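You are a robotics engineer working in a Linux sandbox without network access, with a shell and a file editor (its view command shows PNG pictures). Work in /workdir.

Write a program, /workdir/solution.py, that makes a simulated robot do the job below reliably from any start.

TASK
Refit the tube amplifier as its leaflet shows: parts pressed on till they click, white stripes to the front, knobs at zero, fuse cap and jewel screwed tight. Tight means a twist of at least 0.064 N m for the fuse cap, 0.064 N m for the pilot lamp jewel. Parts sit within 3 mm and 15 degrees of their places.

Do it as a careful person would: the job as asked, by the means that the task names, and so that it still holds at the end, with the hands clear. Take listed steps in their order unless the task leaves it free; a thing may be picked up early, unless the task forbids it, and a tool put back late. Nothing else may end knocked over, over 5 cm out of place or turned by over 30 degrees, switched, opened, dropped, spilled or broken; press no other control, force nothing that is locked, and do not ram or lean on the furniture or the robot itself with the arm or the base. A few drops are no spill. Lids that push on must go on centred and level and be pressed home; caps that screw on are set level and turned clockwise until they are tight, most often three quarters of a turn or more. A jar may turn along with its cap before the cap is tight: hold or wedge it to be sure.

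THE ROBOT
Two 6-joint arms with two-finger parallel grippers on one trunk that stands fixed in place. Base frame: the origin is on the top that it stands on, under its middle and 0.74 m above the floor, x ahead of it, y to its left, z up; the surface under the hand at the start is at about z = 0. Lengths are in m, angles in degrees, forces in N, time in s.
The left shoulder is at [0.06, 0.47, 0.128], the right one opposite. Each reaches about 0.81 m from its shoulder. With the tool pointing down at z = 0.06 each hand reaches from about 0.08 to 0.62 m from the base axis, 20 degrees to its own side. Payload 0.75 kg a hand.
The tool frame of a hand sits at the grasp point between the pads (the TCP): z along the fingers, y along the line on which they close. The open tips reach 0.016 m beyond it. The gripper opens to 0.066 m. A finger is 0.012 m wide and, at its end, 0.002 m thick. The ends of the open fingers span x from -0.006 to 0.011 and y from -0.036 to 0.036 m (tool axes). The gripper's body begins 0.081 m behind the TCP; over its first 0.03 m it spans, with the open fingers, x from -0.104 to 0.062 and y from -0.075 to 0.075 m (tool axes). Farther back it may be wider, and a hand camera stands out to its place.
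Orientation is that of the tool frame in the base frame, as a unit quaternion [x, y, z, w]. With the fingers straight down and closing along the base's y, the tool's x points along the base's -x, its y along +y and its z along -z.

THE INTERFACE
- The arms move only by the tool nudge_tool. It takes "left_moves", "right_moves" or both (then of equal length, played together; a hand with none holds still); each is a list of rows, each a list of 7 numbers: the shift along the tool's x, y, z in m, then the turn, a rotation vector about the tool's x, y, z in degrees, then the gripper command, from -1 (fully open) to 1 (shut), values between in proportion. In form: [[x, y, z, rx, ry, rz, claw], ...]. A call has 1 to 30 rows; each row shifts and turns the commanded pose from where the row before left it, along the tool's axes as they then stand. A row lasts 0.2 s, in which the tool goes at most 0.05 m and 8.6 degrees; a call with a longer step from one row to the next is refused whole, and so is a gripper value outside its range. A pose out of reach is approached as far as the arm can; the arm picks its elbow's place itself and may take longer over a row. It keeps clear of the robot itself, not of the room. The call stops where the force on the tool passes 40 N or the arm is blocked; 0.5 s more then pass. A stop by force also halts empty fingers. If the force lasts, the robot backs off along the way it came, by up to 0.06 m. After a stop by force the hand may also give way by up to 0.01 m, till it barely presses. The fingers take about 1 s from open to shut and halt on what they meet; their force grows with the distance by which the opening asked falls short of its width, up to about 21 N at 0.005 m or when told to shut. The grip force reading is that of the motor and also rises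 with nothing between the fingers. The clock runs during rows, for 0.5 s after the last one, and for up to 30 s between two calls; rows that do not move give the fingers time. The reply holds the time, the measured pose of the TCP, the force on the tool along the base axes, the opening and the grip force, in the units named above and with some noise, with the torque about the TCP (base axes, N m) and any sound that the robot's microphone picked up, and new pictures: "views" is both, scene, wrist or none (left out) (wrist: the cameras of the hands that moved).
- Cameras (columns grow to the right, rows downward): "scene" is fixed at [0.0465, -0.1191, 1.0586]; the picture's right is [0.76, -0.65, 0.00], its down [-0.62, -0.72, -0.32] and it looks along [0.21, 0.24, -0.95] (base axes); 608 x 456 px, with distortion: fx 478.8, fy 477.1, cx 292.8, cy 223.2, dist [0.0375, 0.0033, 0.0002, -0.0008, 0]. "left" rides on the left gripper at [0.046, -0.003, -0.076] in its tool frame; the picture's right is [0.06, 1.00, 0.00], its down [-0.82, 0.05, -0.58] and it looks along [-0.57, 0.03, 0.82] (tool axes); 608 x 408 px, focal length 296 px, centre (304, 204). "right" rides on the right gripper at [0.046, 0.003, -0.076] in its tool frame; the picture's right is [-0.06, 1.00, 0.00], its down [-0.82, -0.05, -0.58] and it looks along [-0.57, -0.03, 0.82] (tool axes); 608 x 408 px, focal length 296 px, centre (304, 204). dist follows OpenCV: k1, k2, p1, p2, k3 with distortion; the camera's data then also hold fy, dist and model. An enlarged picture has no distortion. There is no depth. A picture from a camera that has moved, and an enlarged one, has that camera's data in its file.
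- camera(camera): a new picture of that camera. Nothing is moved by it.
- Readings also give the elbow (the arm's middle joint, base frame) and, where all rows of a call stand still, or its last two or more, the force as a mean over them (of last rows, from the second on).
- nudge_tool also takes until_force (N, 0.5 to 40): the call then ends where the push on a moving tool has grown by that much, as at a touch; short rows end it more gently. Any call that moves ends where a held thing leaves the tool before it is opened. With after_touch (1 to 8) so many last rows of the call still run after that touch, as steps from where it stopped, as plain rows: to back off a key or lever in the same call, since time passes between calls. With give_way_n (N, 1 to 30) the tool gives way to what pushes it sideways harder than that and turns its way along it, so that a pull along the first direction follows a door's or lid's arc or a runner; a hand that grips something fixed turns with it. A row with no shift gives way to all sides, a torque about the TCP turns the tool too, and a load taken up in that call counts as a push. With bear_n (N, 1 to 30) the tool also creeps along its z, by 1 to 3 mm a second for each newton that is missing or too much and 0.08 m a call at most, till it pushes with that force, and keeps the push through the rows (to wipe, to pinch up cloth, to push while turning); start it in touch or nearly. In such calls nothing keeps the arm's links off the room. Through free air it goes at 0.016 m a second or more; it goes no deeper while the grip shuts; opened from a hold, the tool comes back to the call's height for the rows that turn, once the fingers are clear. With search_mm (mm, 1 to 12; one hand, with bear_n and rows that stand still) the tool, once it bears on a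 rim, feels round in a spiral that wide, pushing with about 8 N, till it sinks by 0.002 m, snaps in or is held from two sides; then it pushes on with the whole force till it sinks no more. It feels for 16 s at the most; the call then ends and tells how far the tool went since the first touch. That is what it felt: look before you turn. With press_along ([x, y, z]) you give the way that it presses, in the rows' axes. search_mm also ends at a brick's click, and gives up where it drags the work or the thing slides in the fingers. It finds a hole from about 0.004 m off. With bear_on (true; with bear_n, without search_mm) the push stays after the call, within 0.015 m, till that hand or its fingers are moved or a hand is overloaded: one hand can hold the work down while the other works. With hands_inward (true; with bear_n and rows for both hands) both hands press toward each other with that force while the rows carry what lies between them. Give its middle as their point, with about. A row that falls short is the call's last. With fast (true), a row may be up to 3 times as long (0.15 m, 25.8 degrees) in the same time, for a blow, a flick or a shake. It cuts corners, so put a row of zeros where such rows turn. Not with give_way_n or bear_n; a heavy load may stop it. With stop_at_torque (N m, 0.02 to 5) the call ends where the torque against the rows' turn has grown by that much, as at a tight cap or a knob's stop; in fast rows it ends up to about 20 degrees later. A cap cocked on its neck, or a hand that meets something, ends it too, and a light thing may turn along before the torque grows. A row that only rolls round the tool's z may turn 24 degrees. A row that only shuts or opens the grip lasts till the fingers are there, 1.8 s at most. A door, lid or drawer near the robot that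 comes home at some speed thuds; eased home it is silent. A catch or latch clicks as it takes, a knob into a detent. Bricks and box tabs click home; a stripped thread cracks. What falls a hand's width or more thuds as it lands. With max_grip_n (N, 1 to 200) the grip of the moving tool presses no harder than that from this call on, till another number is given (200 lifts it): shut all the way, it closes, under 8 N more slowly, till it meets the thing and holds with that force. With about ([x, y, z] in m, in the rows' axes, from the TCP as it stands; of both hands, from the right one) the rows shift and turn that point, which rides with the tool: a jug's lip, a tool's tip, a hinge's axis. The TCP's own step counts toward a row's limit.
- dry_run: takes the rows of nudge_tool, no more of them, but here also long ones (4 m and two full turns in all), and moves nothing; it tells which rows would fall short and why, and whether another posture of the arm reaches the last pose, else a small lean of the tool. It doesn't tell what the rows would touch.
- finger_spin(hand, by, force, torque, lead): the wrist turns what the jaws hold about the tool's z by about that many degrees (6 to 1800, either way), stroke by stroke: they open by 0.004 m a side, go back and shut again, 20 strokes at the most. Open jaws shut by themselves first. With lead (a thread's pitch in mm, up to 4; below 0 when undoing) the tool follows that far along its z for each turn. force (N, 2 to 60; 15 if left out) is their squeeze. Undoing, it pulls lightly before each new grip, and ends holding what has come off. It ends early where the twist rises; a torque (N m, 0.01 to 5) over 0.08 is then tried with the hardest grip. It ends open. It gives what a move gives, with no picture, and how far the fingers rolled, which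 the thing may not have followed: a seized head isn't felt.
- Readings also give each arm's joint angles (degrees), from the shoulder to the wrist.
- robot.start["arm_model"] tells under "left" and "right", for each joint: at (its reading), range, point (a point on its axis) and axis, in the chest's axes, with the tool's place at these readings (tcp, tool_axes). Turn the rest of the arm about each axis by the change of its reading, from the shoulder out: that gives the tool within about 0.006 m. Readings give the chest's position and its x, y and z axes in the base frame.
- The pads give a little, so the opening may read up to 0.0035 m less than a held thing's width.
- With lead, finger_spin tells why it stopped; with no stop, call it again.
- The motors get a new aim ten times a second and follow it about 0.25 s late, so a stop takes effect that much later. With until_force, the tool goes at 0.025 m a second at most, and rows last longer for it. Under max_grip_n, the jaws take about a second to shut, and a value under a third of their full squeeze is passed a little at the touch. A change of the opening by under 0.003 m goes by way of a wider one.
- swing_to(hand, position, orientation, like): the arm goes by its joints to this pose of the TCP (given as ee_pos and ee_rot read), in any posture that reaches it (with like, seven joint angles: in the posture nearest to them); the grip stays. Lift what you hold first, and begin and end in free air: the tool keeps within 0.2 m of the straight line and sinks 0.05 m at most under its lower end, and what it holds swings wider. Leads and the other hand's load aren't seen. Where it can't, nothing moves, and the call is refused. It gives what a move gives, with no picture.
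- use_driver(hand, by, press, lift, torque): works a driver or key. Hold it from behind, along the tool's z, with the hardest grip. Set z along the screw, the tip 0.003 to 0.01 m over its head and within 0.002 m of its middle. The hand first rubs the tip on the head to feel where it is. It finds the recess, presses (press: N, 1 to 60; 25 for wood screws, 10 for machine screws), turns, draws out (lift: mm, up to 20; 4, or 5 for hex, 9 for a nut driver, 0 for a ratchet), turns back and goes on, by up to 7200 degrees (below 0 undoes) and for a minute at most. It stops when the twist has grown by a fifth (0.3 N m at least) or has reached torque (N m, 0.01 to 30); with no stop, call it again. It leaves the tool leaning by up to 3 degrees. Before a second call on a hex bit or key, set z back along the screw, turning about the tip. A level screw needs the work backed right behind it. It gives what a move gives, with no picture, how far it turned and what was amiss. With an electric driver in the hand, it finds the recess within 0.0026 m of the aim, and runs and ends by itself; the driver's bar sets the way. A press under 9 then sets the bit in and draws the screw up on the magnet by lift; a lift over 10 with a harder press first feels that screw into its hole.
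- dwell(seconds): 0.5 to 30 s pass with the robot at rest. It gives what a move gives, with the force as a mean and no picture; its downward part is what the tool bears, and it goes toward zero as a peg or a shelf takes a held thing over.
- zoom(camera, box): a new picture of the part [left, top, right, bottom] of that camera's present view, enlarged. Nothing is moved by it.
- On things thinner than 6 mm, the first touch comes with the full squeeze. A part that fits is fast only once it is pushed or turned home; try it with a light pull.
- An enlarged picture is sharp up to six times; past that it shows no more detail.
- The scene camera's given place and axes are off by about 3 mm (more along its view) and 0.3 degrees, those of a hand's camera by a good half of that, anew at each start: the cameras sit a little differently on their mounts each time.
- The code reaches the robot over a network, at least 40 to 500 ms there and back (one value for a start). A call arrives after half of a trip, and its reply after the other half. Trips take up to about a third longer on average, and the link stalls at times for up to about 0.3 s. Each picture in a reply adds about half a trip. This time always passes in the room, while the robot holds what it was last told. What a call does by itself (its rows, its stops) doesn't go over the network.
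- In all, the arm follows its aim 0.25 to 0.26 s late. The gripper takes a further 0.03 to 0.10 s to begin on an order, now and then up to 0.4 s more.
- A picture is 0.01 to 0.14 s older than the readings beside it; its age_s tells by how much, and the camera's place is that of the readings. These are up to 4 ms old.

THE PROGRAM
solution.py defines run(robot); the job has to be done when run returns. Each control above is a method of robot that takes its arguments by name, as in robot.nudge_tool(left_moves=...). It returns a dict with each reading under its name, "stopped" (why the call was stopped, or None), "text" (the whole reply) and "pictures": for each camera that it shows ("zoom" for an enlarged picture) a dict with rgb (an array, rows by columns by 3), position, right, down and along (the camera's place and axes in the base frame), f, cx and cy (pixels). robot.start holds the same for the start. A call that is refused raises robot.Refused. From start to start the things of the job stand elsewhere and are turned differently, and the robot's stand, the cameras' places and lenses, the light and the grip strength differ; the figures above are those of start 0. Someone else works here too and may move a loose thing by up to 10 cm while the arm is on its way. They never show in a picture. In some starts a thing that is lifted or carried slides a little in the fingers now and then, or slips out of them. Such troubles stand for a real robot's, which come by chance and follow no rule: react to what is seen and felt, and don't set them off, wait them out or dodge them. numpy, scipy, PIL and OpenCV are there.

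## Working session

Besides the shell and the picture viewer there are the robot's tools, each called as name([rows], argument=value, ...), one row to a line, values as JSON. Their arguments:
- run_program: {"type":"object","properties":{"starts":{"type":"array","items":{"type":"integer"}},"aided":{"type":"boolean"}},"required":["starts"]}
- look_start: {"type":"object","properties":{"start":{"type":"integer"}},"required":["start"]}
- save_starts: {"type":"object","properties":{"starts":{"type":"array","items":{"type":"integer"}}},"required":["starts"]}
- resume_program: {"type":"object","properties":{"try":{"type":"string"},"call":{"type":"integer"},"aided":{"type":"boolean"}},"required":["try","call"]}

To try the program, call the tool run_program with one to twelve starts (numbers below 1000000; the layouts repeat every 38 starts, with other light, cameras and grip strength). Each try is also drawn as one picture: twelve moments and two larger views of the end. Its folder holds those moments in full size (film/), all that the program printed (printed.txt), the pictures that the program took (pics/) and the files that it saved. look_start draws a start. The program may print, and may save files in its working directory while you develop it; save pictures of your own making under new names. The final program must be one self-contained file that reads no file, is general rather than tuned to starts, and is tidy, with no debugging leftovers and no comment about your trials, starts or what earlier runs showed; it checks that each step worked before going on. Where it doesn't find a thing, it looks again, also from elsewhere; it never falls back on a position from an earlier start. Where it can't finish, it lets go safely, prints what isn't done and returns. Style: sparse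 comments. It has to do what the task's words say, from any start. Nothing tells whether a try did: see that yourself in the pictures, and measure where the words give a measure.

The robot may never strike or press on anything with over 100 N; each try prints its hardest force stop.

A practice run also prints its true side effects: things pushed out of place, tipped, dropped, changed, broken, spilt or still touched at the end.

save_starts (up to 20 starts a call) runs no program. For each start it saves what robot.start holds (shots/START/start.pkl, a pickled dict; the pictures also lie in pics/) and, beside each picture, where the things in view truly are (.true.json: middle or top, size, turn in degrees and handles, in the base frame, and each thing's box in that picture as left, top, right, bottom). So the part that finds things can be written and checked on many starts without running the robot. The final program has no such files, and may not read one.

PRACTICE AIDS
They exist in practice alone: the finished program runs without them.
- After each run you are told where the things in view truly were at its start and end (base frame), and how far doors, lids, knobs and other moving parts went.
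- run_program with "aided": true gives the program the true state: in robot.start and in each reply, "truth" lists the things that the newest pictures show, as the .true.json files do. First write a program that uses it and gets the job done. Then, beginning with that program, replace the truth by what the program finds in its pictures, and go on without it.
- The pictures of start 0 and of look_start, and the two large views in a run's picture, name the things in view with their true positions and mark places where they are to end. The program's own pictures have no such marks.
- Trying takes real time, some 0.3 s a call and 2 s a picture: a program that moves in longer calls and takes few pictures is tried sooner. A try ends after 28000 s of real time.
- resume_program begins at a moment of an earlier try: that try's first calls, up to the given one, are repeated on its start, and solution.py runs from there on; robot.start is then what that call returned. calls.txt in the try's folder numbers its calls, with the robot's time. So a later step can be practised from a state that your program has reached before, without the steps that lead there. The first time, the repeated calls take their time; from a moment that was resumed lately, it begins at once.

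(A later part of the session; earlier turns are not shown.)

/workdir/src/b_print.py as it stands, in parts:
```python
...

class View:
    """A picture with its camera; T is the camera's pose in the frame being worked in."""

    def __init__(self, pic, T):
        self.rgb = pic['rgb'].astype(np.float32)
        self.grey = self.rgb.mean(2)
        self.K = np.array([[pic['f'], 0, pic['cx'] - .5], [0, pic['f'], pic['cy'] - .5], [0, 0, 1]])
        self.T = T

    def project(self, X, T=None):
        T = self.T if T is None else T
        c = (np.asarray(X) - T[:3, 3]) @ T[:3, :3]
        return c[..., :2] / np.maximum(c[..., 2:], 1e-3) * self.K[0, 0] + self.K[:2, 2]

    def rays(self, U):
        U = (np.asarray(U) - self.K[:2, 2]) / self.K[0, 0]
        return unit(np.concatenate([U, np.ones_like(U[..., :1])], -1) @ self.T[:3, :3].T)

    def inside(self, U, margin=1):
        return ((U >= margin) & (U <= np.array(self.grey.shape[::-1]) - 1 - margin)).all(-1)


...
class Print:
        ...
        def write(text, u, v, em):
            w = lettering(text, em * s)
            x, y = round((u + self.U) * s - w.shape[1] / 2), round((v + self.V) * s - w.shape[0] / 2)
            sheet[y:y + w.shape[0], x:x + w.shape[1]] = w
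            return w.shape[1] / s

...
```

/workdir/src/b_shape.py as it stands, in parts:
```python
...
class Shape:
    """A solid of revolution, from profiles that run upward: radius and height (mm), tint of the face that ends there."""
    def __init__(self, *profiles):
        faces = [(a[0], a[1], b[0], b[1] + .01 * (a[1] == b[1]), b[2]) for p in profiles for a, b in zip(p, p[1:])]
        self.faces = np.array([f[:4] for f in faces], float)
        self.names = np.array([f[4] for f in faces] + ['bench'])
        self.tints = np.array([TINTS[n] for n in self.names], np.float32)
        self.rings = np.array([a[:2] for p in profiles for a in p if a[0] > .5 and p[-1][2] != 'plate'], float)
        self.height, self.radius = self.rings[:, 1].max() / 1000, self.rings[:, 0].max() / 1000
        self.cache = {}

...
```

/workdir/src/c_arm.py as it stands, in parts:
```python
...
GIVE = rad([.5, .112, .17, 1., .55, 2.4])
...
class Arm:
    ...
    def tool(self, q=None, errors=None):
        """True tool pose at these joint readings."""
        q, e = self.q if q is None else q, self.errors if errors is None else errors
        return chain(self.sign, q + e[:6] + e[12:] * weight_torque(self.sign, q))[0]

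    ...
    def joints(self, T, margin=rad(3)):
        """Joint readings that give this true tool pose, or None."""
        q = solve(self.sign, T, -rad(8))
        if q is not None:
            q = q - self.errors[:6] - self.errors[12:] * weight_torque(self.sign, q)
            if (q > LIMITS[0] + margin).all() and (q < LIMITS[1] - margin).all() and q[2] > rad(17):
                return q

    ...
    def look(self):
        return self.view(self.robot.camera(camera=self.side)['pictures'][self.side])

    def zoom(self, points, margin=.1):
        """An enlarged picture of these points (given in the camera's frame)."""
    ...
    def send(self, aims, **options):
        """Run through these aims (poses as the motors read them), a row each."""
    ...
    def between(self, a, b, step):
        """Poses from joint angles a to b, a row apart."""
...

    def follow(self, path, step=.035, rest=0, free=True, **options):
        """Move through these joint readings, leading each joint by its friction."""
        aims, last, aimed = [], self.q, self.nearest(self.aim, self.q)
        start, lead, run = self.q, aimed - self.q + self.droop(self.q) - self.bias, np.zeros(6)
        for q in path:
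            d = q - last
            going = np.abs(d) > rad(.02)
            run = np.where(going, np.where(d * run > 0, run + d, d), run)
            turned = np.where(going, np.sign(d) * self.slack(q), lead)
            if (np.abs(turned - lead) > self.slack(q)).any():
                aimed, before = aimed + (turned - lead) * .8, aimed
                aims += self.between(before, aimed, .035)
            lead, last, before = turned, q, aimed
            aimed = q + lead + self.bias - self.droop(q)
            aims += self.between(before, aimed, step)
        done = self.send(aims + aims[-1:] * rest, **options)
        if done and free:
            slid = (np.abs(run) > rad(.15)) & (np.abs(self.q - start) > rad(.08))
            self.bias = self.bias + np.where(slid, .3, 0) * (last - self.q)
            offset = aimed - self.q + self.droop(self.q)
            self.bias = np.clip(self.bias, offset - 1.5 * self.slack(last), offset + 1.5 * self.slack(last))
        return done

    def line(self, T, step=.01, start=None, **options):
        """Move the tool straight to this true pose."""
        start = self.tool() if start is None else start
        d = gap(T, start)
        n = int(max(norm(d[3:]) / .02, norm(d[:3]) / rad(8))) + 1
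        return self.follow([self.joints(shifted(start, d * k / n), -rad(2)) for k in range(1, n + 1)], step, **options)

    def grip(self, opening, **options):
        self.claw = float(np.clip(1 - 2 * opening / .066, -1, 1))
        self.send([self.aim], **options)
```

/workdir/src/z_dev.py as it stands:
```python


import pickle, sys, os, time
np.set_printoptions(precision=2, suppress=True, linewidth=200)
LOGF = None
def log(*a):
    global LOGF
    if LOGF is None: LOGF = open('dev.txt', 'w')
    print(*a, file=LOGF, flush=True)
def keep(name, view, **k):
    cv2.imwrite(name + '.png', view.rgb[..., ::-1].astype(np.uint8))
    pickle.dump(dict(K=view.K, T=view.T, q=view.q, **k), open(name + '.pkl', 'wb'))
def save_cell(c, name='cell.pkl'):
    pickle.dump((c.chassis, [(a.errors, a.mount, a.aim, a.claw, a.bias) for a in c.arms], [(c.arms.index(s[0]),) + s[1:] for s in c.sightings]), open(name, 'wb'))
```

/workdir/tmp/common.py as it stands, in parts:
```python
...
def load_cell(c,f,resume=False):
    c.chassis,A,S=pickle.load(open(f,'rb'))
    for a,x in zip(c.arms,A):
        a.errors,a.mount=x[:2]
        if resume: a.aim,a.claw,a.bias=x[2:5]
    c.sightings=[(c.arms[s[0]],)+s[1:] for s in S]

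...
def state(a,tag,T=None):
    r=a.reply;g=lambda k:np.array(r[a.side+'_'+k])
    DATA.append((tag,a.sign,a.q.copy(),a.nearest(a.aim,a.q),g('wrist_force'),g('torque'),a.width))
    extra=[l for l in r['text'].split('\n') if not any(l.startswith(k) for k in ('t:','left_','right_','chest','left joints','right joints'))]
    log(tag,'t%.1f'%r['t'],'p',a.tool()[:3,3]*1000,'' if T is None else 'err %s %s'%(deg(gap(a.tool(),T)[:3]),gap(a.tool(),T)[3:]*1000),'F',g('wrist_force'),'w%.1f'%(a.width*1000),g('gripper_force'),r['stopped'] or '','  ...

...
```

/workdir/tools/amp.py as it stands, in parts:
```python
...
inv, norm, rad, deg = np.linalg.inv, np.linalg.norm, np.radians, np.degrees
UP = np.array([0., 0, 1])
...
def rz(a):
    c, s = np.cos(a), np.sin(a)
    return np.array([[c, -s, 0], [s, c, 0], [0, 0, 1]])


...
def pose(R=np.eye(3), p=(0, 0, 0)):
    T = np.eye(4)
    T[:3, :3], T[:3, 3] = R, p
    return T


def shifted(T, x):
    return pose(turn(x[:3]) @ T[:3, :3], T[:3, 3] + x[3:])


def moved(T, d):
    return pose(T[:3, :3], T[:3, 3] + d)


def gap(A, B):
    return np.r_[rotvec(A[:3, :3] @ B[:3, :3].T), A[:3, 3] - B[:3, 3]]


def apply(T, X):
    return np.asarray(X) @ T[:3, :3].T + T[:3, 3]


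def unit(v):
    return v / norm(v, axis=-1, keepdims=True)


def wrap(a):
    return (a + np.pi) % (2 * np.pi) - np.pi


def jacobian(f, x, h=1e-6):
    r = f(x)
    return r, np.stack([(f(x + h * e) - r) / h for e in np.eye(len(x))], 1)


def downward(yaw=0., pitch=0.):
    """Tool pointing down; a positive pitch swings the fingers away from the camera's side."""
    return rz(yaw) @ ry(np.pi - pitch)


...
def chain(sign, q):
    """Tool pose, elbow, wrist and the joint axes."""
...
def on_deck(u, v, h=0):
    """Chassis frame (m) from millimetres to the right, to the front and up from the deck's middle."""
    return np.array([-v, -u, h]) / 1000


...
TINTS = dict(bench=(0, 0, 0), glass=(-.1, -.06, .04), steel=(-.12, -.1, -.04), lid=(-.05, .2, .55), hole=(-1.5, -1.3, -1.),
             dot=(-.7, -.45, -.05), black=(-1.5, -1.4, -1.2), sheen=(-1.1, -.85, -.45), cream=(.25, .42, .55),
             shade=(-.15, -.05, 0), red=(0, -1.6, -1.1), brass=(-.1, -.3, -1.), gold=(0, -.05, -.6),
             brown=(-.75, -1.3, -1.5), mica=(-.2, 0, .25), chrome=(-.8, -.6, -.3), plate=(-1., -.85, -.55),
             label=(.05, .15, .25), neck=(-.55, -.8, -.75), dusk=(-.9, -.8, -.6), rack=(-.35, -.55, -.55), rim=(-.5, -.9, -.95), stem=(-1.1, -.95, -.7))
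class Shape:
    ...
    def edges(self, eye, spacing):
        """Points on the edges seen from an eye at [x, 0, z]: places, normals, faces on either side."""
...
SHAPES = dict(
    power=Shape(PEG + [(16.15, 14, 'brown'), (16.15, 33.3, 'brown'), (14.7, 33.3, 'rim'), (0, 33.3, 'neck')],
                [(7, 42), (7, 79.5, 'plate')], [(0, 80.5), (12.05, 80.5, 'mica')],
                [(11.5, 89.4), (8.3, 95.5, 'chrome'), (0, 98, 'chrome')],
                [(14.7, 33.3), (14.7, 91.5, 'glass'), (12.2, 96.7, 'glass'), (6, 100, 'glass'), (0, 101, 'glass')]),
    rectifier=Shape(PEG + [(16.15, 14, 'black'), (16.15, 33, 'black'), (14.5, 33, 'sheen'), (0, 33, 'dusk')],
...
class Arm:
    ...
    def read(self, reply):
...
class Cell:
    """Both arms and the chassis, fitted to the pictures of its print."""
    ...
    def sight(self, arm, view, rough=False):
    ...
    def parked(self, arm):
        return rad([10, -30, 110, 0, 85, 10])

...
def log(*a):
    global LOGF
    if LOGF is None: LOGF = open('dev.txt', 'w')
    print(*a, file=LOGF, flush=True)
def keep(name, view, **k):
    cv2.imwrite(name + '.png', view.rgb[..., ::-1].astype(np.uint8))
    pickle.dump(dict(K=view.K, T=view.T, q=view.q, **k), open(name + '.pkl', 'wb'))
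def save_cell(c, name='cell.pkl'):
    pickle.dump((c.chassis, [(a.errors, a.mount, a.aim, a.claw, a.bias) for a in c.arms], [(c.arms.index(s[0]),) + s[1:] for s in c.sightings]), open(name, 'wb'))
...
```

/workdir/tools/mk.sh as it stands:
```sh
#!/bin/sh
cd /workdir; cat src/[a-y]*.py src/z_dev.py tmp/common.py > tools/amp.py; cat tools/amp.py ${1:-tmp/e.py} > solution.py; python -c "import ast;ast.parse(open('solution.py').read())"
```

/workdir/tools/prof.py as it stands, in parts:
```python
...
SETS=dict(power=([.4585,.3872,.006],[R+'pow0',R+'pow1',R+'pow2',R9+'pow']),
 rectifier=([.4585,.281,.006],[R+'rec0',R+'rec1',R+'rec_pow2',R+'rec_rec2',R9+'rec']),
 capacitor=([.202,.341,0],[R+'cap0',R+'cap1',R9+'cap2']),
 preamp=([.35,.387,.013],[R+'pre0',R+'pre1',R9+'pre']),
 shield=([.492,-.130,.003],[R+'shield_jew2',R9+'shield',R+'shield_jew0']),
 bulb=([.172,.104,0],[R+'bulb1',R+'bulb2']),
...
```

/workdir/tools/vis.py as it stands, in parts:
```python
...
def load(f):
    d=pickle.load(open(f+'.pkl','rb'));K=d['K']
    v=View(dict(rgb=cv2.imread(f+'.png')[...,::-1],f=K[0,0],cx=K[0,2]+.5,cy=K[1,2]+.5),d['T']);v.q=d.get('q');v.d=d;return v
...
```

View /workdir/tmp/a.png

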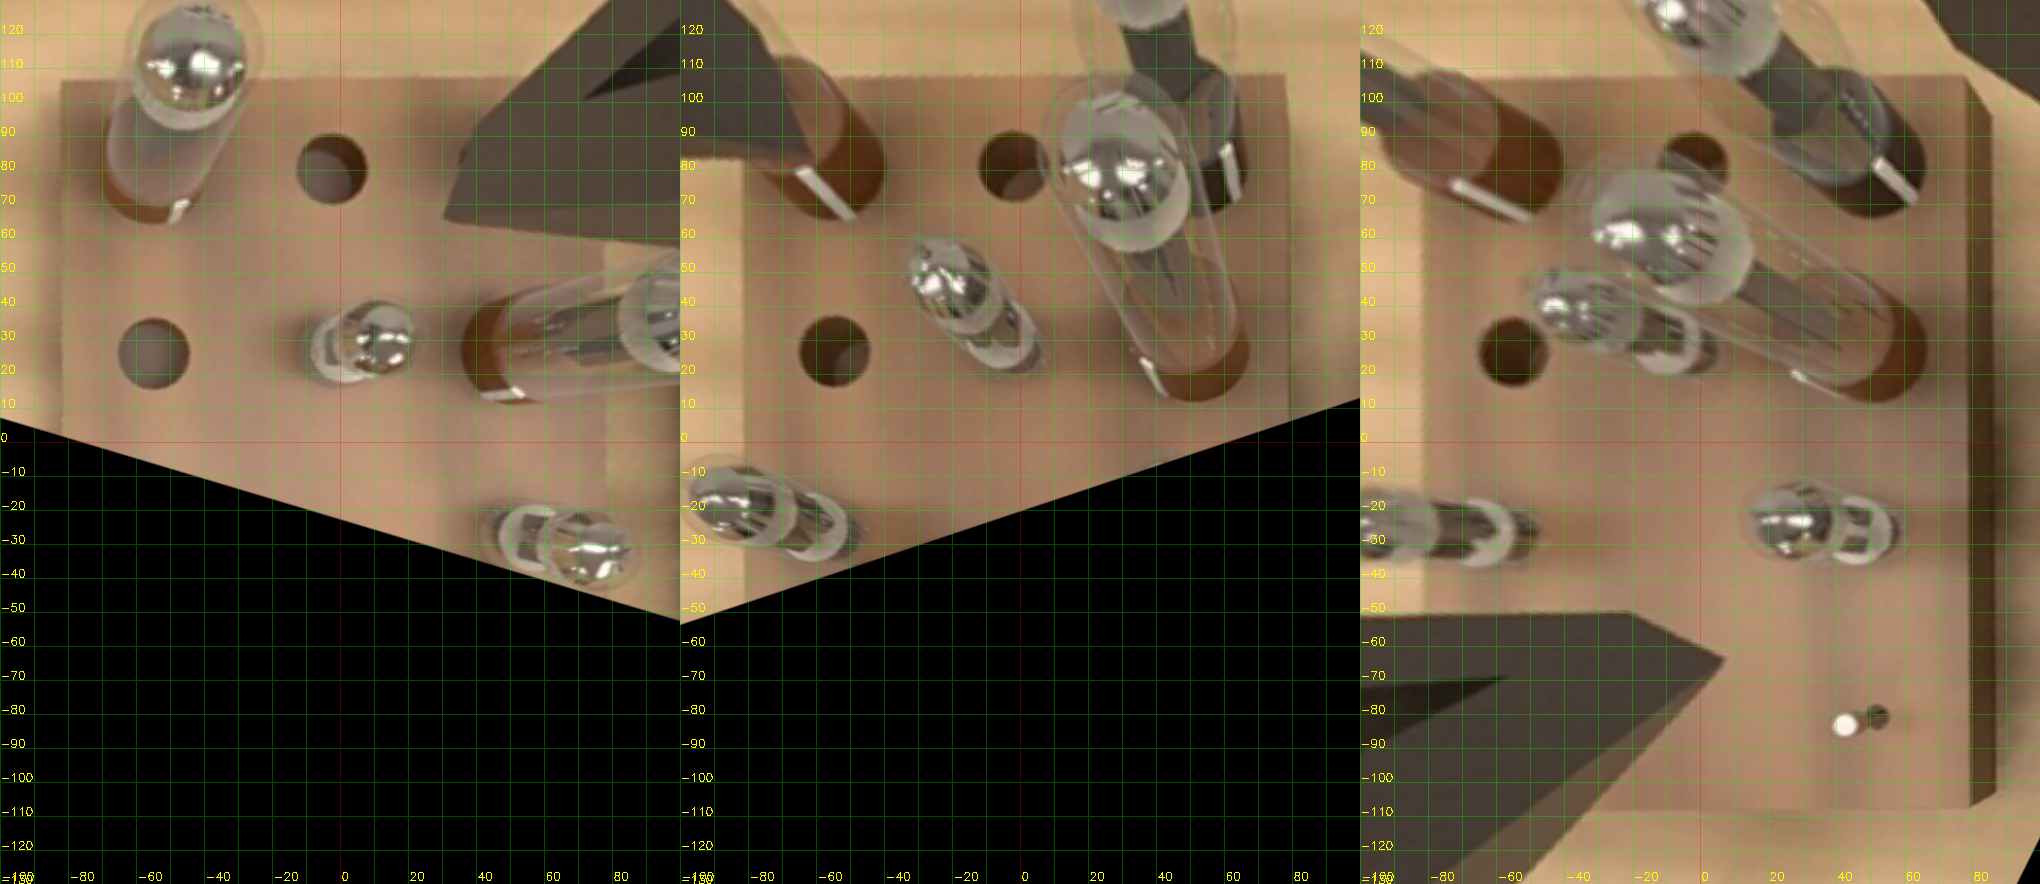

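View /workdir/tmp/b.png

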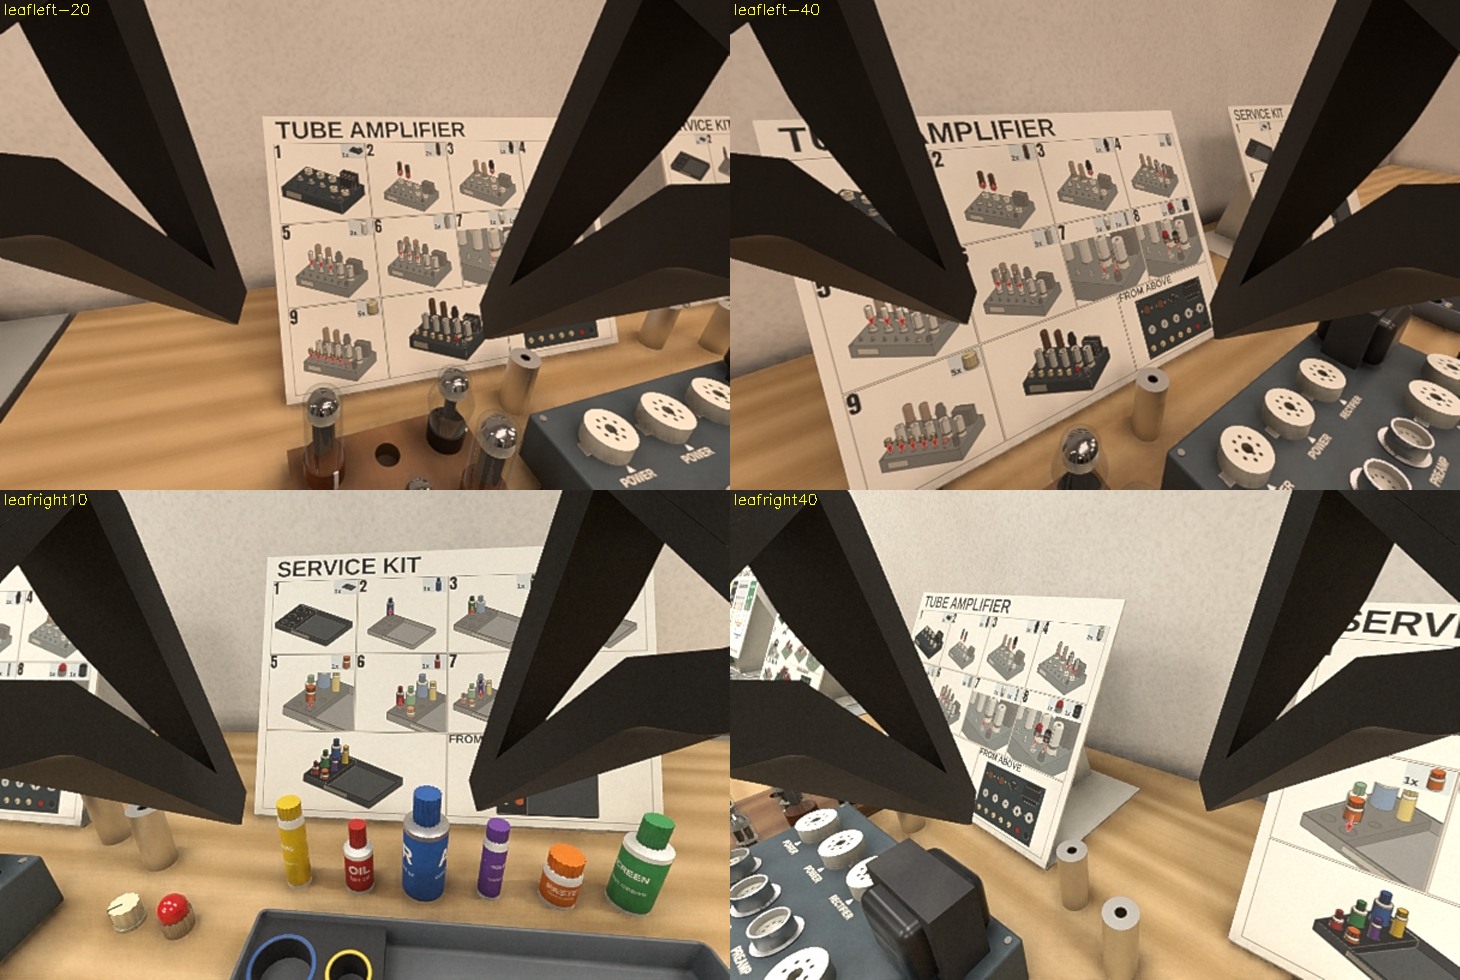

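```bash
cd /workdir
python - <<'E'
s=open('src/b_print.py').read()
s=s.replace("""        self.T = T

    def project""","""        self.T, self.layers = T, {}

    def sample(self, U, blur):
        \"\"\"Logarithm of the colour at these pixels.\"\"\"
        level = round(2 * np.log2(max(blur, .6)))
        if level not in self.layers:
            floor = .08 * np.percentile(self.grey[::4, ::4], 85) + 1
            self.layers[level] = cv2.GaussianBlur(np.log(self.rgb + np.float32(floor)), (0, 0), 2 ** (level / 2))
        return lookup(self.layers[level], U)

    def project""")
s=s.replace("""class View:""","""def lookup(image, U):
    flat = np.resize(U.astype(np.float32), (-(-U[..., 0].size // 1024), 1024, 2))
    out = cv2.remap(image, flat, None, cv2.INTER_LINEAR, borderMode=cv2.BORDER_REPLICATE)
    return out.reshape(-1, *image.shape[2:])[:U[..., 0].size].reshape(*U.shape[:-1], *image.shape[2:])


class View:""")
open('src/b_print.py','w').write(s)
E
cat > src/b_sight.py <<'E'


def facing(P, view):
    eye = apply(inv(P), view.T[:3, 3])
    return P @ pose(rz(np.arctan2(eye[1], eye[0]))), np.array([norm(eye[:2]), 0, eye[2]])


def agreement(seen, expected, blind):
    """How well colour steps across edges bear out the expected ones; blind edges may step either way."""
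    size = np.sqrt((seen * seen).sum(-1))
    return np.where(blind, size, (seen * unit(expected + 1e-6)).sum(-1)) / (size + .18) - .35 * blind


class Outline:
    """The edges that a part at a pose should show in a view."""

    def __init__(self, view, shape, P, width, ground, lowest):
        F, eye = facing(P, view)
        X, N, a, b, _ = shape.edges(eye, min(1.5 * width, shape.radius / 3.5))
        self.view, self.X = view, apply(F, X)
        self.U = view.project(self.X)
        self.normal = unit(view.project(self.X + 1e-4 * N @ F[:3, :3].T) - self.U)
        self.scale = view.K[0, 0] / norm(self.X.mean(0) - view.T[:3, 3])
        self.width = max(width * self.scale, 1.)
        clear = np.isin(shape.names, ('bench', 'glass'))
        tints = shape.tints + np.float32(TINTS[ground or 'bench']) * clear[:, None]
        self.expected = tints[b] - tints[a]
        strength = norm(self.expected, axis=1)
        self.blind = (strength < .3) | ((clear[a] | clear[b]) & (ground is None))
        self.weight = np.where(clear[a] & clear[b], .2, np.clip(strength, .4, 1)) * view.inside(self.U) * (X[:, 2] >= lowest)

    def motion(self, P, axes):
        """Pixels that each point moves for each of these twists about the pose."""
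        arm = self.X - P[:3, 3]
        return np.stack([(self.view.project(self.X + 1e-4 * (np.cross(a[:3], arm) + a[3:])) - self.U) / 1e-4 for a in axes], -1)

    def score(self, shifts):
        U, n = self.U + shifts, self.normal * self.width
        seen = self.view.sample(U + n, .6 * self.width) - self.view.sample(U - n, .6 * self.width)
        return agreement(seen, self.expected, self.blind) @ self.weight


def fit(views, shape, P, axes, ground=None, lowest=0., finest=.0003):
    """Move a pose along these twists (each as long as its doubt) until the part's edges meet the pictures'."""
    axes, x = np.array(axes, float), np.zeros(len(axes))
    widths = [w for w in (.0024, .0012, .0006, .0003) if finest <= w <= max(shape.radius / 3.5, .0006)]
    for level, width in enumerate(widths + widths[-1:]):
        Q = shifted(P, x @ axes)
        outlines = [Outline(v, shape, Q, width, ground, lowest) for v in views]
        total = sum(o.weight.sum() for o in outlines)
        if total < 3:
            return P, 0.
        moves = [o.motion(Q, axes) for o in outlines]
        J = np.concatenate([np.einsum('nik,ni->nk', m, o.normal) * np.sqrt(o.weight / total)[:, None] / o.width
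                            for m, o in zip(moves, outlines)])
        values, basis = np.linalg.eigh(J.T @ J)
        step = np.minimum((.2 if level == len(widths) else .5) / np.sqrt(np.abs(values) + 1e-9), .6)
        reach = np.ceil(1.6 / step).astype(int) if level == 0 else np.full(len(x), 3 if len(x) < 4 else 2)
        grid = np.stack(np.meshgrid(*[np.arange(-n, n + 1) * s for n, s in zip(reach, step)]), -1).reshape(-1, len(x)) @ basis.T
        grid = grid[norm(grid + x, axis=1) < (1.7 if level == 0 else 2.5)]
        score = np.concatenate([sum(o.score(np.einsum('nik,mk->mni', m, g)) for m, o in zip(moves, outlines))
                                for g in np.array_split(grid, len(grid) // 2000 + 1)]) / total
        rank = score - .012 * ((grid + x) ** 2).sum(1)
        near = np.exp((rank - rank.max()) / (.008 if level == len(widths) else 1e-6))
        x = x + near @ grid / near.sum()
    return shifted(P, x @ axes), float(score[rank.argmax()])


MARKS = dict(power=[((16.2, 17), (16.2, 31), 3, 1)], rectifier=[((16.2, 17), (16.2, 31), 3, 1)],
             capacitor=[((7.5, 76), (14.5, 76), 3, 0), ((17.5, 30), (17.5, 68), 3, 0)], knob=[((3.5, 19.1), (9, 19.1), 1.6, -1)])


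def find_mark(views, kind, P):
    """The pose turned so that its x points at the stripe or pointer, and how clear that is."""
    angles, total = np.arange(360) * np.pi / 180, np.zeros(360)
    out = np.c_[np.cos(angles), np.sin(angles), 0 * angles]
    side = np.cross(UP, out)
    for view in views:
        eye = apply(inv(P), view.T[:3, 3])
        for low, high, width, polarity in MARKS[kind]:
            r, h = np.linspace(low, high, 9).T / 1000
            X = r[:, None, None] * out + h[:, None, None] * UP
            blur = .25e-3 * width * view.K[0, 0] / norm(eye - X.mean((0, 1)))
            U = [view.project(apply(P, X + k * width / 1000 * side)) for k in (-1.1, 0, 1.1)]
            left, middle, right = (view.sample(u, blur) for u in U)
            if polarity:
                ridge = np.minimum(polarity * (middle - left).mean(-1), polarity * (middle - right).mean(-1))
            else:
                ridge = np.sqrt(np.maximum(((middle - left) * (middle - right)).mean(-1), 0)) * 2
            ridge = np.percentile(np.clip(ridge, 0, None) * view.inside(U[1]), 35, axis=0)
            if low[0] == high[0]:
                ridge *= np.clip((unit(eye[:2] - r[0] * out[:, :2]) * out[:, :2]).sum(1) * 5 - (.5 if polarity else 2), 0, 1)
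            total += ridge
    best = total.argmax()
    off = wrap(angles - angles[best])
    near = np.abs(off) < rad(14)
    weight = near * np.maximum(total - total[best] / 2, 1e-9)
    return P @ pose(rz(angles[best] + weight @ off / weight.sum())), total[best] - total[np.abs(off) > rad(25)].max()
E
tools/mk.sh; cat > tmp/t.py <<'E'
import sys; sys.path.insert(0,'/workdir/tools')
from prof import *
rng=np.random.default_rng(0)
P0=dict(power=[455.2,387.8,6.2],rectifier=[456.2,282,6.7],capacitor=[198.9,339.7,.5],preamp=[346.6,386.9,13.8],shield=[492.1,-130.3,2.5],bulb=[174.1,108.6,1.4],fuse=[294,280.3,4],jewel=[428.7,-188,2.6],cap=[321.1,-169.5,1.4],knob=[429.3,-145.7,2.5])
XYZ=np.c_[np.zeros((3,3)),np.diag([.004,.004,.002])]
for k,(p,fs) in SETS.items():
    p=np.array(P0[k])/1000
    for f in fs:
      for wide in (0,1):
        if wide:
            f=R+'w_'+f.split('/')[-1].split('_')[-1]
            if not os.path.exists(f+'.pkl'):continue
        v=load(f);o=[];t=time.time()
        for i in range(3):
            P,s=fit([v],SHAPES[k],pose(p=p+rng.uniform(-1,1,3)*[.004,.004,.001]),XYZ,'rack' if k in('power','rectifier','preamp','fuse') else 'bench',.019-p[2] if p[2]>.003 else 0)
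            o.append(np.r_[(P[:3,3]-p)*1000,s])
        m=''
        if k in MARKS: Q,c=find_mark([v],k,P);m='%.0f %.2f'%(deg(np.arctan2(Q[1,0],Q[0,0])),c)
        print(k,f[-10:],np.mean(o,0),np.std(o,0)[:3],m,'%.2fs'%((time.time()-t)/3))
E
python tmp/t.py
```

```text
power art15/pow0 [-0.14 -0.57 -0.9   0.38] [0.15 0.22 0.27] 85 0.01 0.12s
power t15/w_pow0 [-0.24 -0.14 -0.94  0.34] [0.34 0.52 0.5 ] -0 0.00 0.10s
power art15/pow1 [ 0.61 -0.05 -0.24  0.34] [0.14 0.04 0.16] -160 1.27 0.11s
power t15/w_pow1 [ 0.24 -0.05 -0.39  0.36] [0.03 0.02 0.11] -160 1.13 0.09s
power art15/pow2 [0.1  0.36 0.32 0.41] [0.08 0.03 0.27] -159 0.73 0.10s
power t15/w_pow2 [-0.29  0.35  0.55  0.4 ] [0.18 0.07 0.53] -159 0.58 0.08s
power tart15/pow [ 0.54 -0.35 -0.44  0.3 ] [0.1  0.01 0.08] -159 1.19 0.12s
rectifier art15/rec0 [-0.2   0.08 -0.1   0.45] [0.01 0.1  0.11] -0 0.00 0.11s
rectifier t15/w_rec0 [-0.12  0.91  0.6   0.43] [0.02 0.16 0.19] 87 0.00 0.10s
rectifier art15/rec1 [ 0.02 -0.31  0.71  0.28] [0.07 0.02 0.08] -128 0.94 0.11s
rectifier t15/w_rec1 [ 1.44 -0.13 -0.42  0.3 ] [0.69 0.19 0.85] -130 0.97 0.10s
rectifier 5/rec_pow2 [ 0.85  3.93 -0.41 -0.01] [1.85 1.88 0.75] 109 0.00 0.11s
rectifier t15/w_pow2 [-2.2   1.41  0.    0.04] [2.18 0.75 0.69] 111 0.00 0.10s
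rectifier 5/rec_rec2 [ 0.02 -0.1   0.48  0.43] [0.19 0.2  0.32] -130 1.41 0.10s
rectifier t15/w_rec2 [ 0.55  0.42 -0.58  0.43] [0.28 0.25 0.4 ] -130 1.41 0.10s
rectifier tart15/rec [-0.59 -0.13  0.3   0.37] [0.14 0.11 0.2 ] 159 0.00 0.11s
capacitor art15/cap0 [-0.4  -0.45 -0.36  0.52] [0.04 0.06 0.07] -129 0.41 0.07s
capacitor t15/w_cap0 [-0.53 -0.68 -1.21  0.58] [0.13 0.17 0.18] -128 0.35 0.06s
capacitor art15/cap1 [0.09 0.13 1.29 0.49] [0.18 0.01 0.27] -129 0.16 0.06s
capacitor t15/w_cap1 [ 0.16  0.1  -0.17  0.49] [0.03 0.2  0.5 ] -128 0.01 0.05s
capacitor art15/cap2 [-1.06 -1.03 -0.17  0.46] [0.05 0.09 0.05] -128 0.60 0.08s
preamp art15/pre0 [ 0.07 -0.48 -0.67  0.44] [0.04 0.11 0.11]  0.07s
preamp t15/w_pre0 [-0.18  0.48 -0.26  0.3 ] [0.17 0.45 0.51]  0.06s
preamp art15/pre1 [ 0.12 -0.31 -0.03  0.51] [0.36 0.06 0.17]  0.07s
preamp t15/w_pre1 [-0.24 -0.14 -0.11  0.42] [1.09 0.15 0.53]  0.07s
preamp tart15/pre [ 0.64  0.07 -0.1   0.45] [0.28 0.01 0.22]  0.07s
shield hield_jew2 [-0.15 -0.25  0.27  0.48] [0.04 0.04 0.04]  0.05s
shield t15/w_jew2 [ 0.55  0.53 -0.59  0.48] [0.23 0.25 0.3 ]  0.04s
shield t15/shield [-0.1  -0.03  0.07  0.49] [0.14 0.09 0.08]  0.06s
shield hield_jew0 [-1.08 -0.3   0.32  0.45] [0.17 0.07 0.03]  0.07s
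shield t15/w_jew0 [0.8  0.44 0.07 0.42] [0.26 0.11 0.06]  0.05s
bulb rt15/bulb1 [-0.44 -0.08  0.41  0.59] [0.07 0.02 0.08]  0.03s
bulb 15/w_bulb1 [ 0.78 -0.44 -0.61  0.6 ] [0.38 0.11 0.39]  0.02s
bulb rt15/bulb2 [0.39 0.71 0.56 0.59] [0.16 0.18 0.39]  0.03s
bulb 15/w_bulb2 [0.18 0.53 0.01 0.53] [0.25 0.3  0.63]  0.03s
fuse rt15/fuse0 [-1.61 -0.26  1.52  0.23] [0.5  0.21 0.52]  0.04s
fuse 15/w_fuse0 [-1.42  0.13  0.74  0.28] [0.09 0.05 0.1 ]  0.03s
fuse /fuse_pre1 [-0.02 -0.83 -0.46  0.2 ] [0.53 1.43 0.04]  0.06s
fuse t15/w_pre1 [-2.12  3.25  0.51  0.27] [0.63 0.75 0.51]  0.05s
fuse art15/fuse [-0.35 -1.56  0.3   0.21] [5.84 2.25 0.56]  0.03s
jewel art15/jew0 [-1.92 -0.26  0.3   0.5 ] [0.37 0.08 0.22]  0.05s
jewel t15/w_jew0 [-0.26 -0.08 -0.56  0.53] [0.6  0.09 0.32]  0.04s
jewel art15/jew1 [ 0.1  -1.25  0.64  0.52] [0.02 0.09 0.08]  0.04s
jewel t15/w_jew1 [ 0.5  -0.19 -0.62  0.5 ] [0.07 0.32 0.28]  0.03s
jewel art15/jew2 [-0.92 -0.92  0.42  0.46] [0.07 0.08 0.31]  0.04s
jewel t15/w_jew2 [-0.61 -1.43  0.57  0.53] [0.09 0.1  0.37]  0.03s
cap rt15/fcap0 [0.2  0.17 0.08 0.79] [0.18 0.07 0.1 ]  0.04s
cap 15/w_fcap0 [ 1.93  0.66 -0.85  0.8 ] [0.69 0.26 0.37]  0.03s
cap rt15/fcap1 [0.44 0.31 0.17 0.77] [0.01 0.04 0.04]  0.05s
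cap 15/w_fcap1 [ 0.23  1.49 -1.06  0.79] [0.03 0.15 0.12]  0.03s
cap rt15/fcap2 [-0.16  0.18 -1.    0.64] [0.02 0.04 0.1 ]  0.03s
cap 15/w_fcap2 [-0.04  0.38 -1.46  0.7 ] [0.11 0.2  0.54]  0.02s
cap art15/fcap [ 0.24  0.   -0.29  0.77] [0.17 0.04 0.13]  0.04s
knob /knob_jew0 [ 0.23 -0.07  0.23  0.54] [0.05 0.02 0.03] 131 0.63 0.04s
knob t15/w_jew0 [0.59 0.04 0.2  0.61] [0.18 0.08 0.11] 132 0.32 0.03s
knob /knob_jew2 [ 0.34  0.29 -0.86  0.5 ] [0.08 0.17 0.28] 131 1.02 0.03s
knob t15/w_jew2 [ 0.1  -0.53  0.28  0.59] [0.06 0.15 0.28] 131 0.83 0.02s
knob tart15/jew [-0.12  0.19 -0.11  0.51] [0.16 0.08 0.18] 131 0.95 0.03s
```

```bash
cd /workdir && python - <<'E'
s=open('src/b_shape.py').read()
s=s.replace("""        self.faces = np.array""","""        self.profiles = profiles
        self.faces = np.array""")
s+='''RACKED = dict(fuse=Shape([(0, 16), (3.7, 16, 'hole')], *SHAPES['fuse'].profiles[1:]),
              preamp=Shape([(0, 7), (7, 7, 'dusk')], *SHAPES['preamp'].profiles))
'''
open('src/b_shape.py','w').write(s)
s=open('src/b_sight.py').read()
s=s.replace("""        tints = shape.tints + np.float32(TINTS[ground or 'bench']) * clear[:, None]""","""        tints = shape.tints + np.float32(TINTS[ground or 'bench']) * (clear | (shape.names == 'steel'))[:, None]""")
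open('src/b_sight.py','w').write(s)
s=open('src/c_arm.py').read()
s=s.replace("def follow(self, path, step=.035, rest=0, free=True, **options):","def follow(self, path, step=.035, rest=0, free=True, push=0., **options):")
s=s.replace("""        done = self.send(aims + aims[-1:] * rest""","""        if push:
            J = jacobian(lambda x: chain(self.sign, x)[0][2, 3:], last)[1][0]
            aims += self.between(aimed, aimed - GIVE * J * push, .003)
        done = self.send(aims + aims[-1:] * rest""")
s=s.replace("""    def grip(self, opening""","""    def settle(self, T, tip, within):
        \"\"\"Bring a point of the tool over its place in this pose; what is left is taken up in the wrist.\"\"\"
        goal = apply(T, tip)
        for _ in range(7):
            miss, J = jacobian(lambda x: apply(self.tool(x), tip) - goal, self.q)
            if norm(miss[:2]) < within and abs(miss[2]) < .003:
                return True
            if norm(miss[:2]) > .003 or abs(miss[2]) > .003 or norm(gap(self.tool(), T)[:2]) > rad(1.2):
                self.line(T, .003, rest=1)
            else:
                d = -np.linalg.lstsq(J[:2, 3:5], miss[:2], rcond=None)[0]
                d *= np.abs(d) * norm(J[:2, 3:5], axis=0) > .6 * within
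                self.follow([self.q + np.r_[0, 0, 0, d, 0]], .003, rest=1)
        return False

    def grip(self, opening""")
s=s.replace("rad(.15)) & (np.abs(self.q - start) > rad(.08))","rad(.15)) & (np.abs(self.q - start) > rad(.08)) | (run != 0) & (np.abs(run) < rad(1))")
open('src/c_arm.py','w').write(s)
s=open('tmp/common.py').read()
s+='''
XYZ=np.c_[np.zeros((3,3)),np.diag([.004,.004,.002])]
def closeup(a,kind,P,tag):
    sh=SHAPES[kind];X=apply(P,[[x,y,z] for x in(-1,1) for y in(-1,1) for z in(0,1)]*np.array([sh.radius+.004,sh.radius+.004,sh.height]))
    v=a.zoom(apply(inv(a.tool()@a.eye()),X),.3);keep(tag,v,P=P,H=a.tool(),kind=kind);return v
def pick(c,a,kind,p,yaw,hg,tag,pitch=0,mark=False):
    sh=SHAPES[kind];P=pose(p=p);rack=p[2]>.003 and kind!='shield';S=RACKED.get(kind,sh) if rack else sh
    grasp=lambda P:pose(downward(rad(yaw),rad(pitch)),P[:3,3]+[0,0,hg])@pose(p=[-.0015,0,0])
    T=grasp(P);a.follow([a.joints(pose(T[:3,:3],[*T[:2,3],.2]))]);a.grip(2*sh.radius+.014)
    V=[]
    for i,h in enumerate((.06,.0)):
        a.line(moved(grasp(P),[0,0,sh.height-hg+.022+h]),.02,rest=2);V.append(closeup(a,kind,P,tag+'_look%d'%i))
        P,s=fit(V,S,P,XYZ,'rack' if rack else 'bench',.019-p[2] if rack else 0);log(tag,'fit',P[:3,3]*1000,s)
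    if mark: P,s=find_mark(V,kind,P);log('mark',deg(np.arctan2(P[1,0],P[0,0])),s)
    T=grasp(P);a.line(T,.006,rest=1);state(a,'down',T);a.settle(T,np.zeros(3),.001);state(a,'settled',T)
    G=inv(a.tool())@P;a.grip(0);state(a,'grip',T)
    a.line(moved(a.tool(),[0,0,.025]),.004,rest=1);state(a,'lift')
    a.line(pose(T[:3,:3],[*T[:2,3],.14+hg]),.02,rest=1)
    return inhand(a,kind,G,tag+'_lift')
def inhand(a,kind,G,tag):
    H=a.tool();P=H@G;v=closeup(a,kind,P,tag);x,y,z=H[:3,:3].T;arm=P[:3,3]-H[:3,3]
    ax=[np.r_[0,0,0,x*.002],np.r_[0,0,0,y*.001],np.r_[0,0,0,z*.003],np.r_[y,np.cross(y,arm)]*.05]
    Q,s=fit([v],SHAPES[kind],P,ax);G2=inv(H)@Q;log(tag,'inhand',G2[:3,3]*1000,'d',gap(G2,G)*[57.3,57.3,57.3,1e3,1e3,1e3],s);return G2
def hover(c,a,kind,G,S,tag,h=.003):
    T=S@inv(G);a.follow([a.joints(pose(T[:3,:3],[*T[:2,3],max(.2,T[2,3]+.08)]))])
    a.line(moved(T,[0,0,.012]),.015,rest=2);state(a,'hover',moved(T,[0,0,.012]))
    v=a.look();keep(tag+'_wide',v);Tc=c.sight(a,v)
    if Tc is not None:
        D=v.T@inv(c.chassis@Tc);log('pnp shift',(apply(D,S[:3,3])-S[:3,3])*1000);S=D@S
    G=inhand(a,kind,G,tag+'_hover');T=S@inv(G)
    a.line(moved(T,[0,0,h]),.003,rest=1);state(a,'near',moved(T,[0,0,h]));n=a.reply['t']
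    a.settle(moved(T,[0,0,h]),G[:3,3],.0004);log('settle',a.reply['t']-n,(apply(a.tool(),G[:3,3])-S[:3,3])*1000)
    return G,S
def probe(a,G,S,depth,step=.002,stop=True):
    T=S@inv(G);T0=a.tool();T0[2,3]=T[2,3]
    for d in np.arange(0,depth,step):
        a.line(moved(T0,[0,0,-d]),.002,rest=1,free=False);state(a,'d%.0f tip %s'%(d*1000,(apply(a.tool(),G[:3,3])-S[:3,3])*1000))
        if stop and 'heard' in a.reply['text']: break
def leave(a,kind,tag):
    keep(tag+'_in',a.look());a.line(a.tool(),free=False);a.grip(2*SHAPES[kind].radius+.012);state(a,'open');a.line(moved(a.tool(),[0,0,.07]),.01,rest=1);keep(tag+'_out',a.look())
'''
open('tmp/common.py','w').write(s)
E
cat > tmp/e.py <<'E'
def run(robot):
    c=Cell(robot);load_cell(c,'/workdir/runs/008_start15/cell.pkl');L,R=c.arms
    for a in c.arms:a.follow([c.parked(a)])
    def job(a,kind,p,yaw,hg,place,depth,mark=False,spin=0,step=.002):
        G=pick(c,a,kind,np.array(p),yaw,hg,kind,mark=mark)
        S=c.chassis@pose(rz(rad(spin)),on_deck(*place));G,S=hover(c,a,kind,G,S,kind)
        probe(a,G,S,depth,step);leave(a,kind,kind);save_cell(c,kind+'.pkl');a.line(pose(a.tool()[:3,:3],[*a.tool()[:2,3],.22]),.03)
    job(L,'preamp',[.3466,.3869,.0138],-20,.04,(-2.05,10.17,16.7),.034,spin=-20)
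    job(L,'shield',[.486,.183,0],-10,.045,(-2.05,10.17,62),.08,spin=-30,step=.004)
    job(L,'bulb',[.174,.1086,0.001],-60,.026,(82.55,66,11.1),.026)
    job(L,'fuse',[.294,.2803,.004],-30,.036,(124,66,21.6),.036,spin=-30)
    L.follow([c.parked(L)])
    job(R,'knob',[.4293,-.1457,.0025],40,.02,(39,66.1,14.7),.028,True,135)
E
tools/mk.sh
```

```text
(no output)
```

run_program(starts=[15])

```text
start 15: the program crashed; ended at 173 s after 129 calls; force stops 0; side effects: amp fuse is still touched; picture: runs/015_start15/film.png
truly, at the start (base frame, m): cartridge fuse middle [0.295, 0.277, 0.02], turned 90.0 degrees; power tube middle [0.457, 0.383, 0.057], turned -70.0 degrees; power tube middle [0.403, 0.277, 0.057], turned -125.0 degrees; rectifier tube middle [0.457, 0.277, 0.052], turned -40.0 degrees; filter capacitor middle [0.2, 0.337, 0.038], turned -40.0 degrees; filter capacitor middle [0.137, 0.345, 0.038], turned -157.0 degrees; preamp tube middle [0.403, 0.33, 0.042], turned -90.0 degrees; tube shield middle [0.489, -0.135, 0.032], turned -67.0 degrees; preamp tube middle [0.349, 0.383, 0.042], turned -50.0 degrees; tube shield middle [0.485, 0.179, 0.032], turned -162.0 degrees; preamp tube middle [0.349, 0.277, 0.042], turned -10.0 degrees; tube shield middle [0.518, -0.063, 0.032], turned -58.0 degrees; amplifier knob middle [0.137, -0.058, 0.01], turned -145.0 degrees; amplifier knob middle [0.239, -0.114, 0.01], turned -75.0 degrees; amplifier knob middle [0.29, -0.117, 0.01], turned -92.0 degrees; amplifier knob middle [0.211, -0.186, 0.01], turned -119.0 degrees
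truly, at the end (base frame, m): cartridge fuse middle [0.294, 0.277, 0.158], turned 90.0 degrees; power tube middle [0.456, 0.383, 0.057], turned -70.0 degrees; power tube middle [0.401, 0.278, 0.057], turned -125.0 degrees; rectifier tube middle [0.455, 0.277, 0.052], turned -40.0 degrees; filter capacitor middle [0.2, 0.337, 0.038], turned -40.0 degrees; filter capacitor middle [0.137, 0.345, 0.038], turned -157.0 degrees; preamp tube middle [0.402, 0.331, 0.042], turned -90.0 degrees; tube shield middle [0.489, -0.135, 0.032], turned -67.0 degrees; tube shield middle [0.331, 0.067, 0.09], turned 163.0 degrees; preamp tube middle [0.348, 0.278, 0.042], turned -10.0 degrees; tube shield middle [0.518, -0.063, 0.032], turned -58.0 degrees; amplifier knob middle [0.137, -0.058, 0.01], turned -145.0 degrees; amplifier knob middle [0.239, -0.114, 0.01], turned -75.0 degrees; amplifier knob middle [0.29, -0.117, 0.01], turned -92.0 degrees; amplifier knob middle [0.211, -0.186, 0.01], turned -119.0 degrees; amplifier knob middle [0.425, -0.15, 0.01], turned -94.0 degrees
Traceback (most recent call last):
  File "solution.py", line 813, in run
    job(L,'fuse',[.294,.2803,.004],-30,.036,(124,66,21.6),.036,spin=-30)
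    ~~~^^^^^^^^^^^^^^^^^^^^^^^^^^^^^^^^^^^^^^^^^^^^^^^^^^^^^^^^^^^^^^^^^
  File "solution.py", line 808, in job
    S=c.chassis@pose(rz(rad(spin)),on_deck(*place));G,S=hover(c,a,kind,G,S,kind)
                                                        ~~~~~^^^^^^^^^^^^^^^^^^^
  File "solution.py", line 787, in hover
    T=S@inv(G);a.follow([a.joints(pose(T[:3,:3],[*T[:2,3],max(.2,T[2,3]+.08)]))])
               ~~~~~~~~^^^^^^^^^^^^^^^^^^^^^^^^^^^^^^^^^^^^^^^^^^^^^^^^^^^^^^^^^^
  File "solution.py", line 606, in follow
    d = q - last
        ~~^~~~~~
TypeError: unsupported operand type(s) for -: 'NoneType' and 'float'
```

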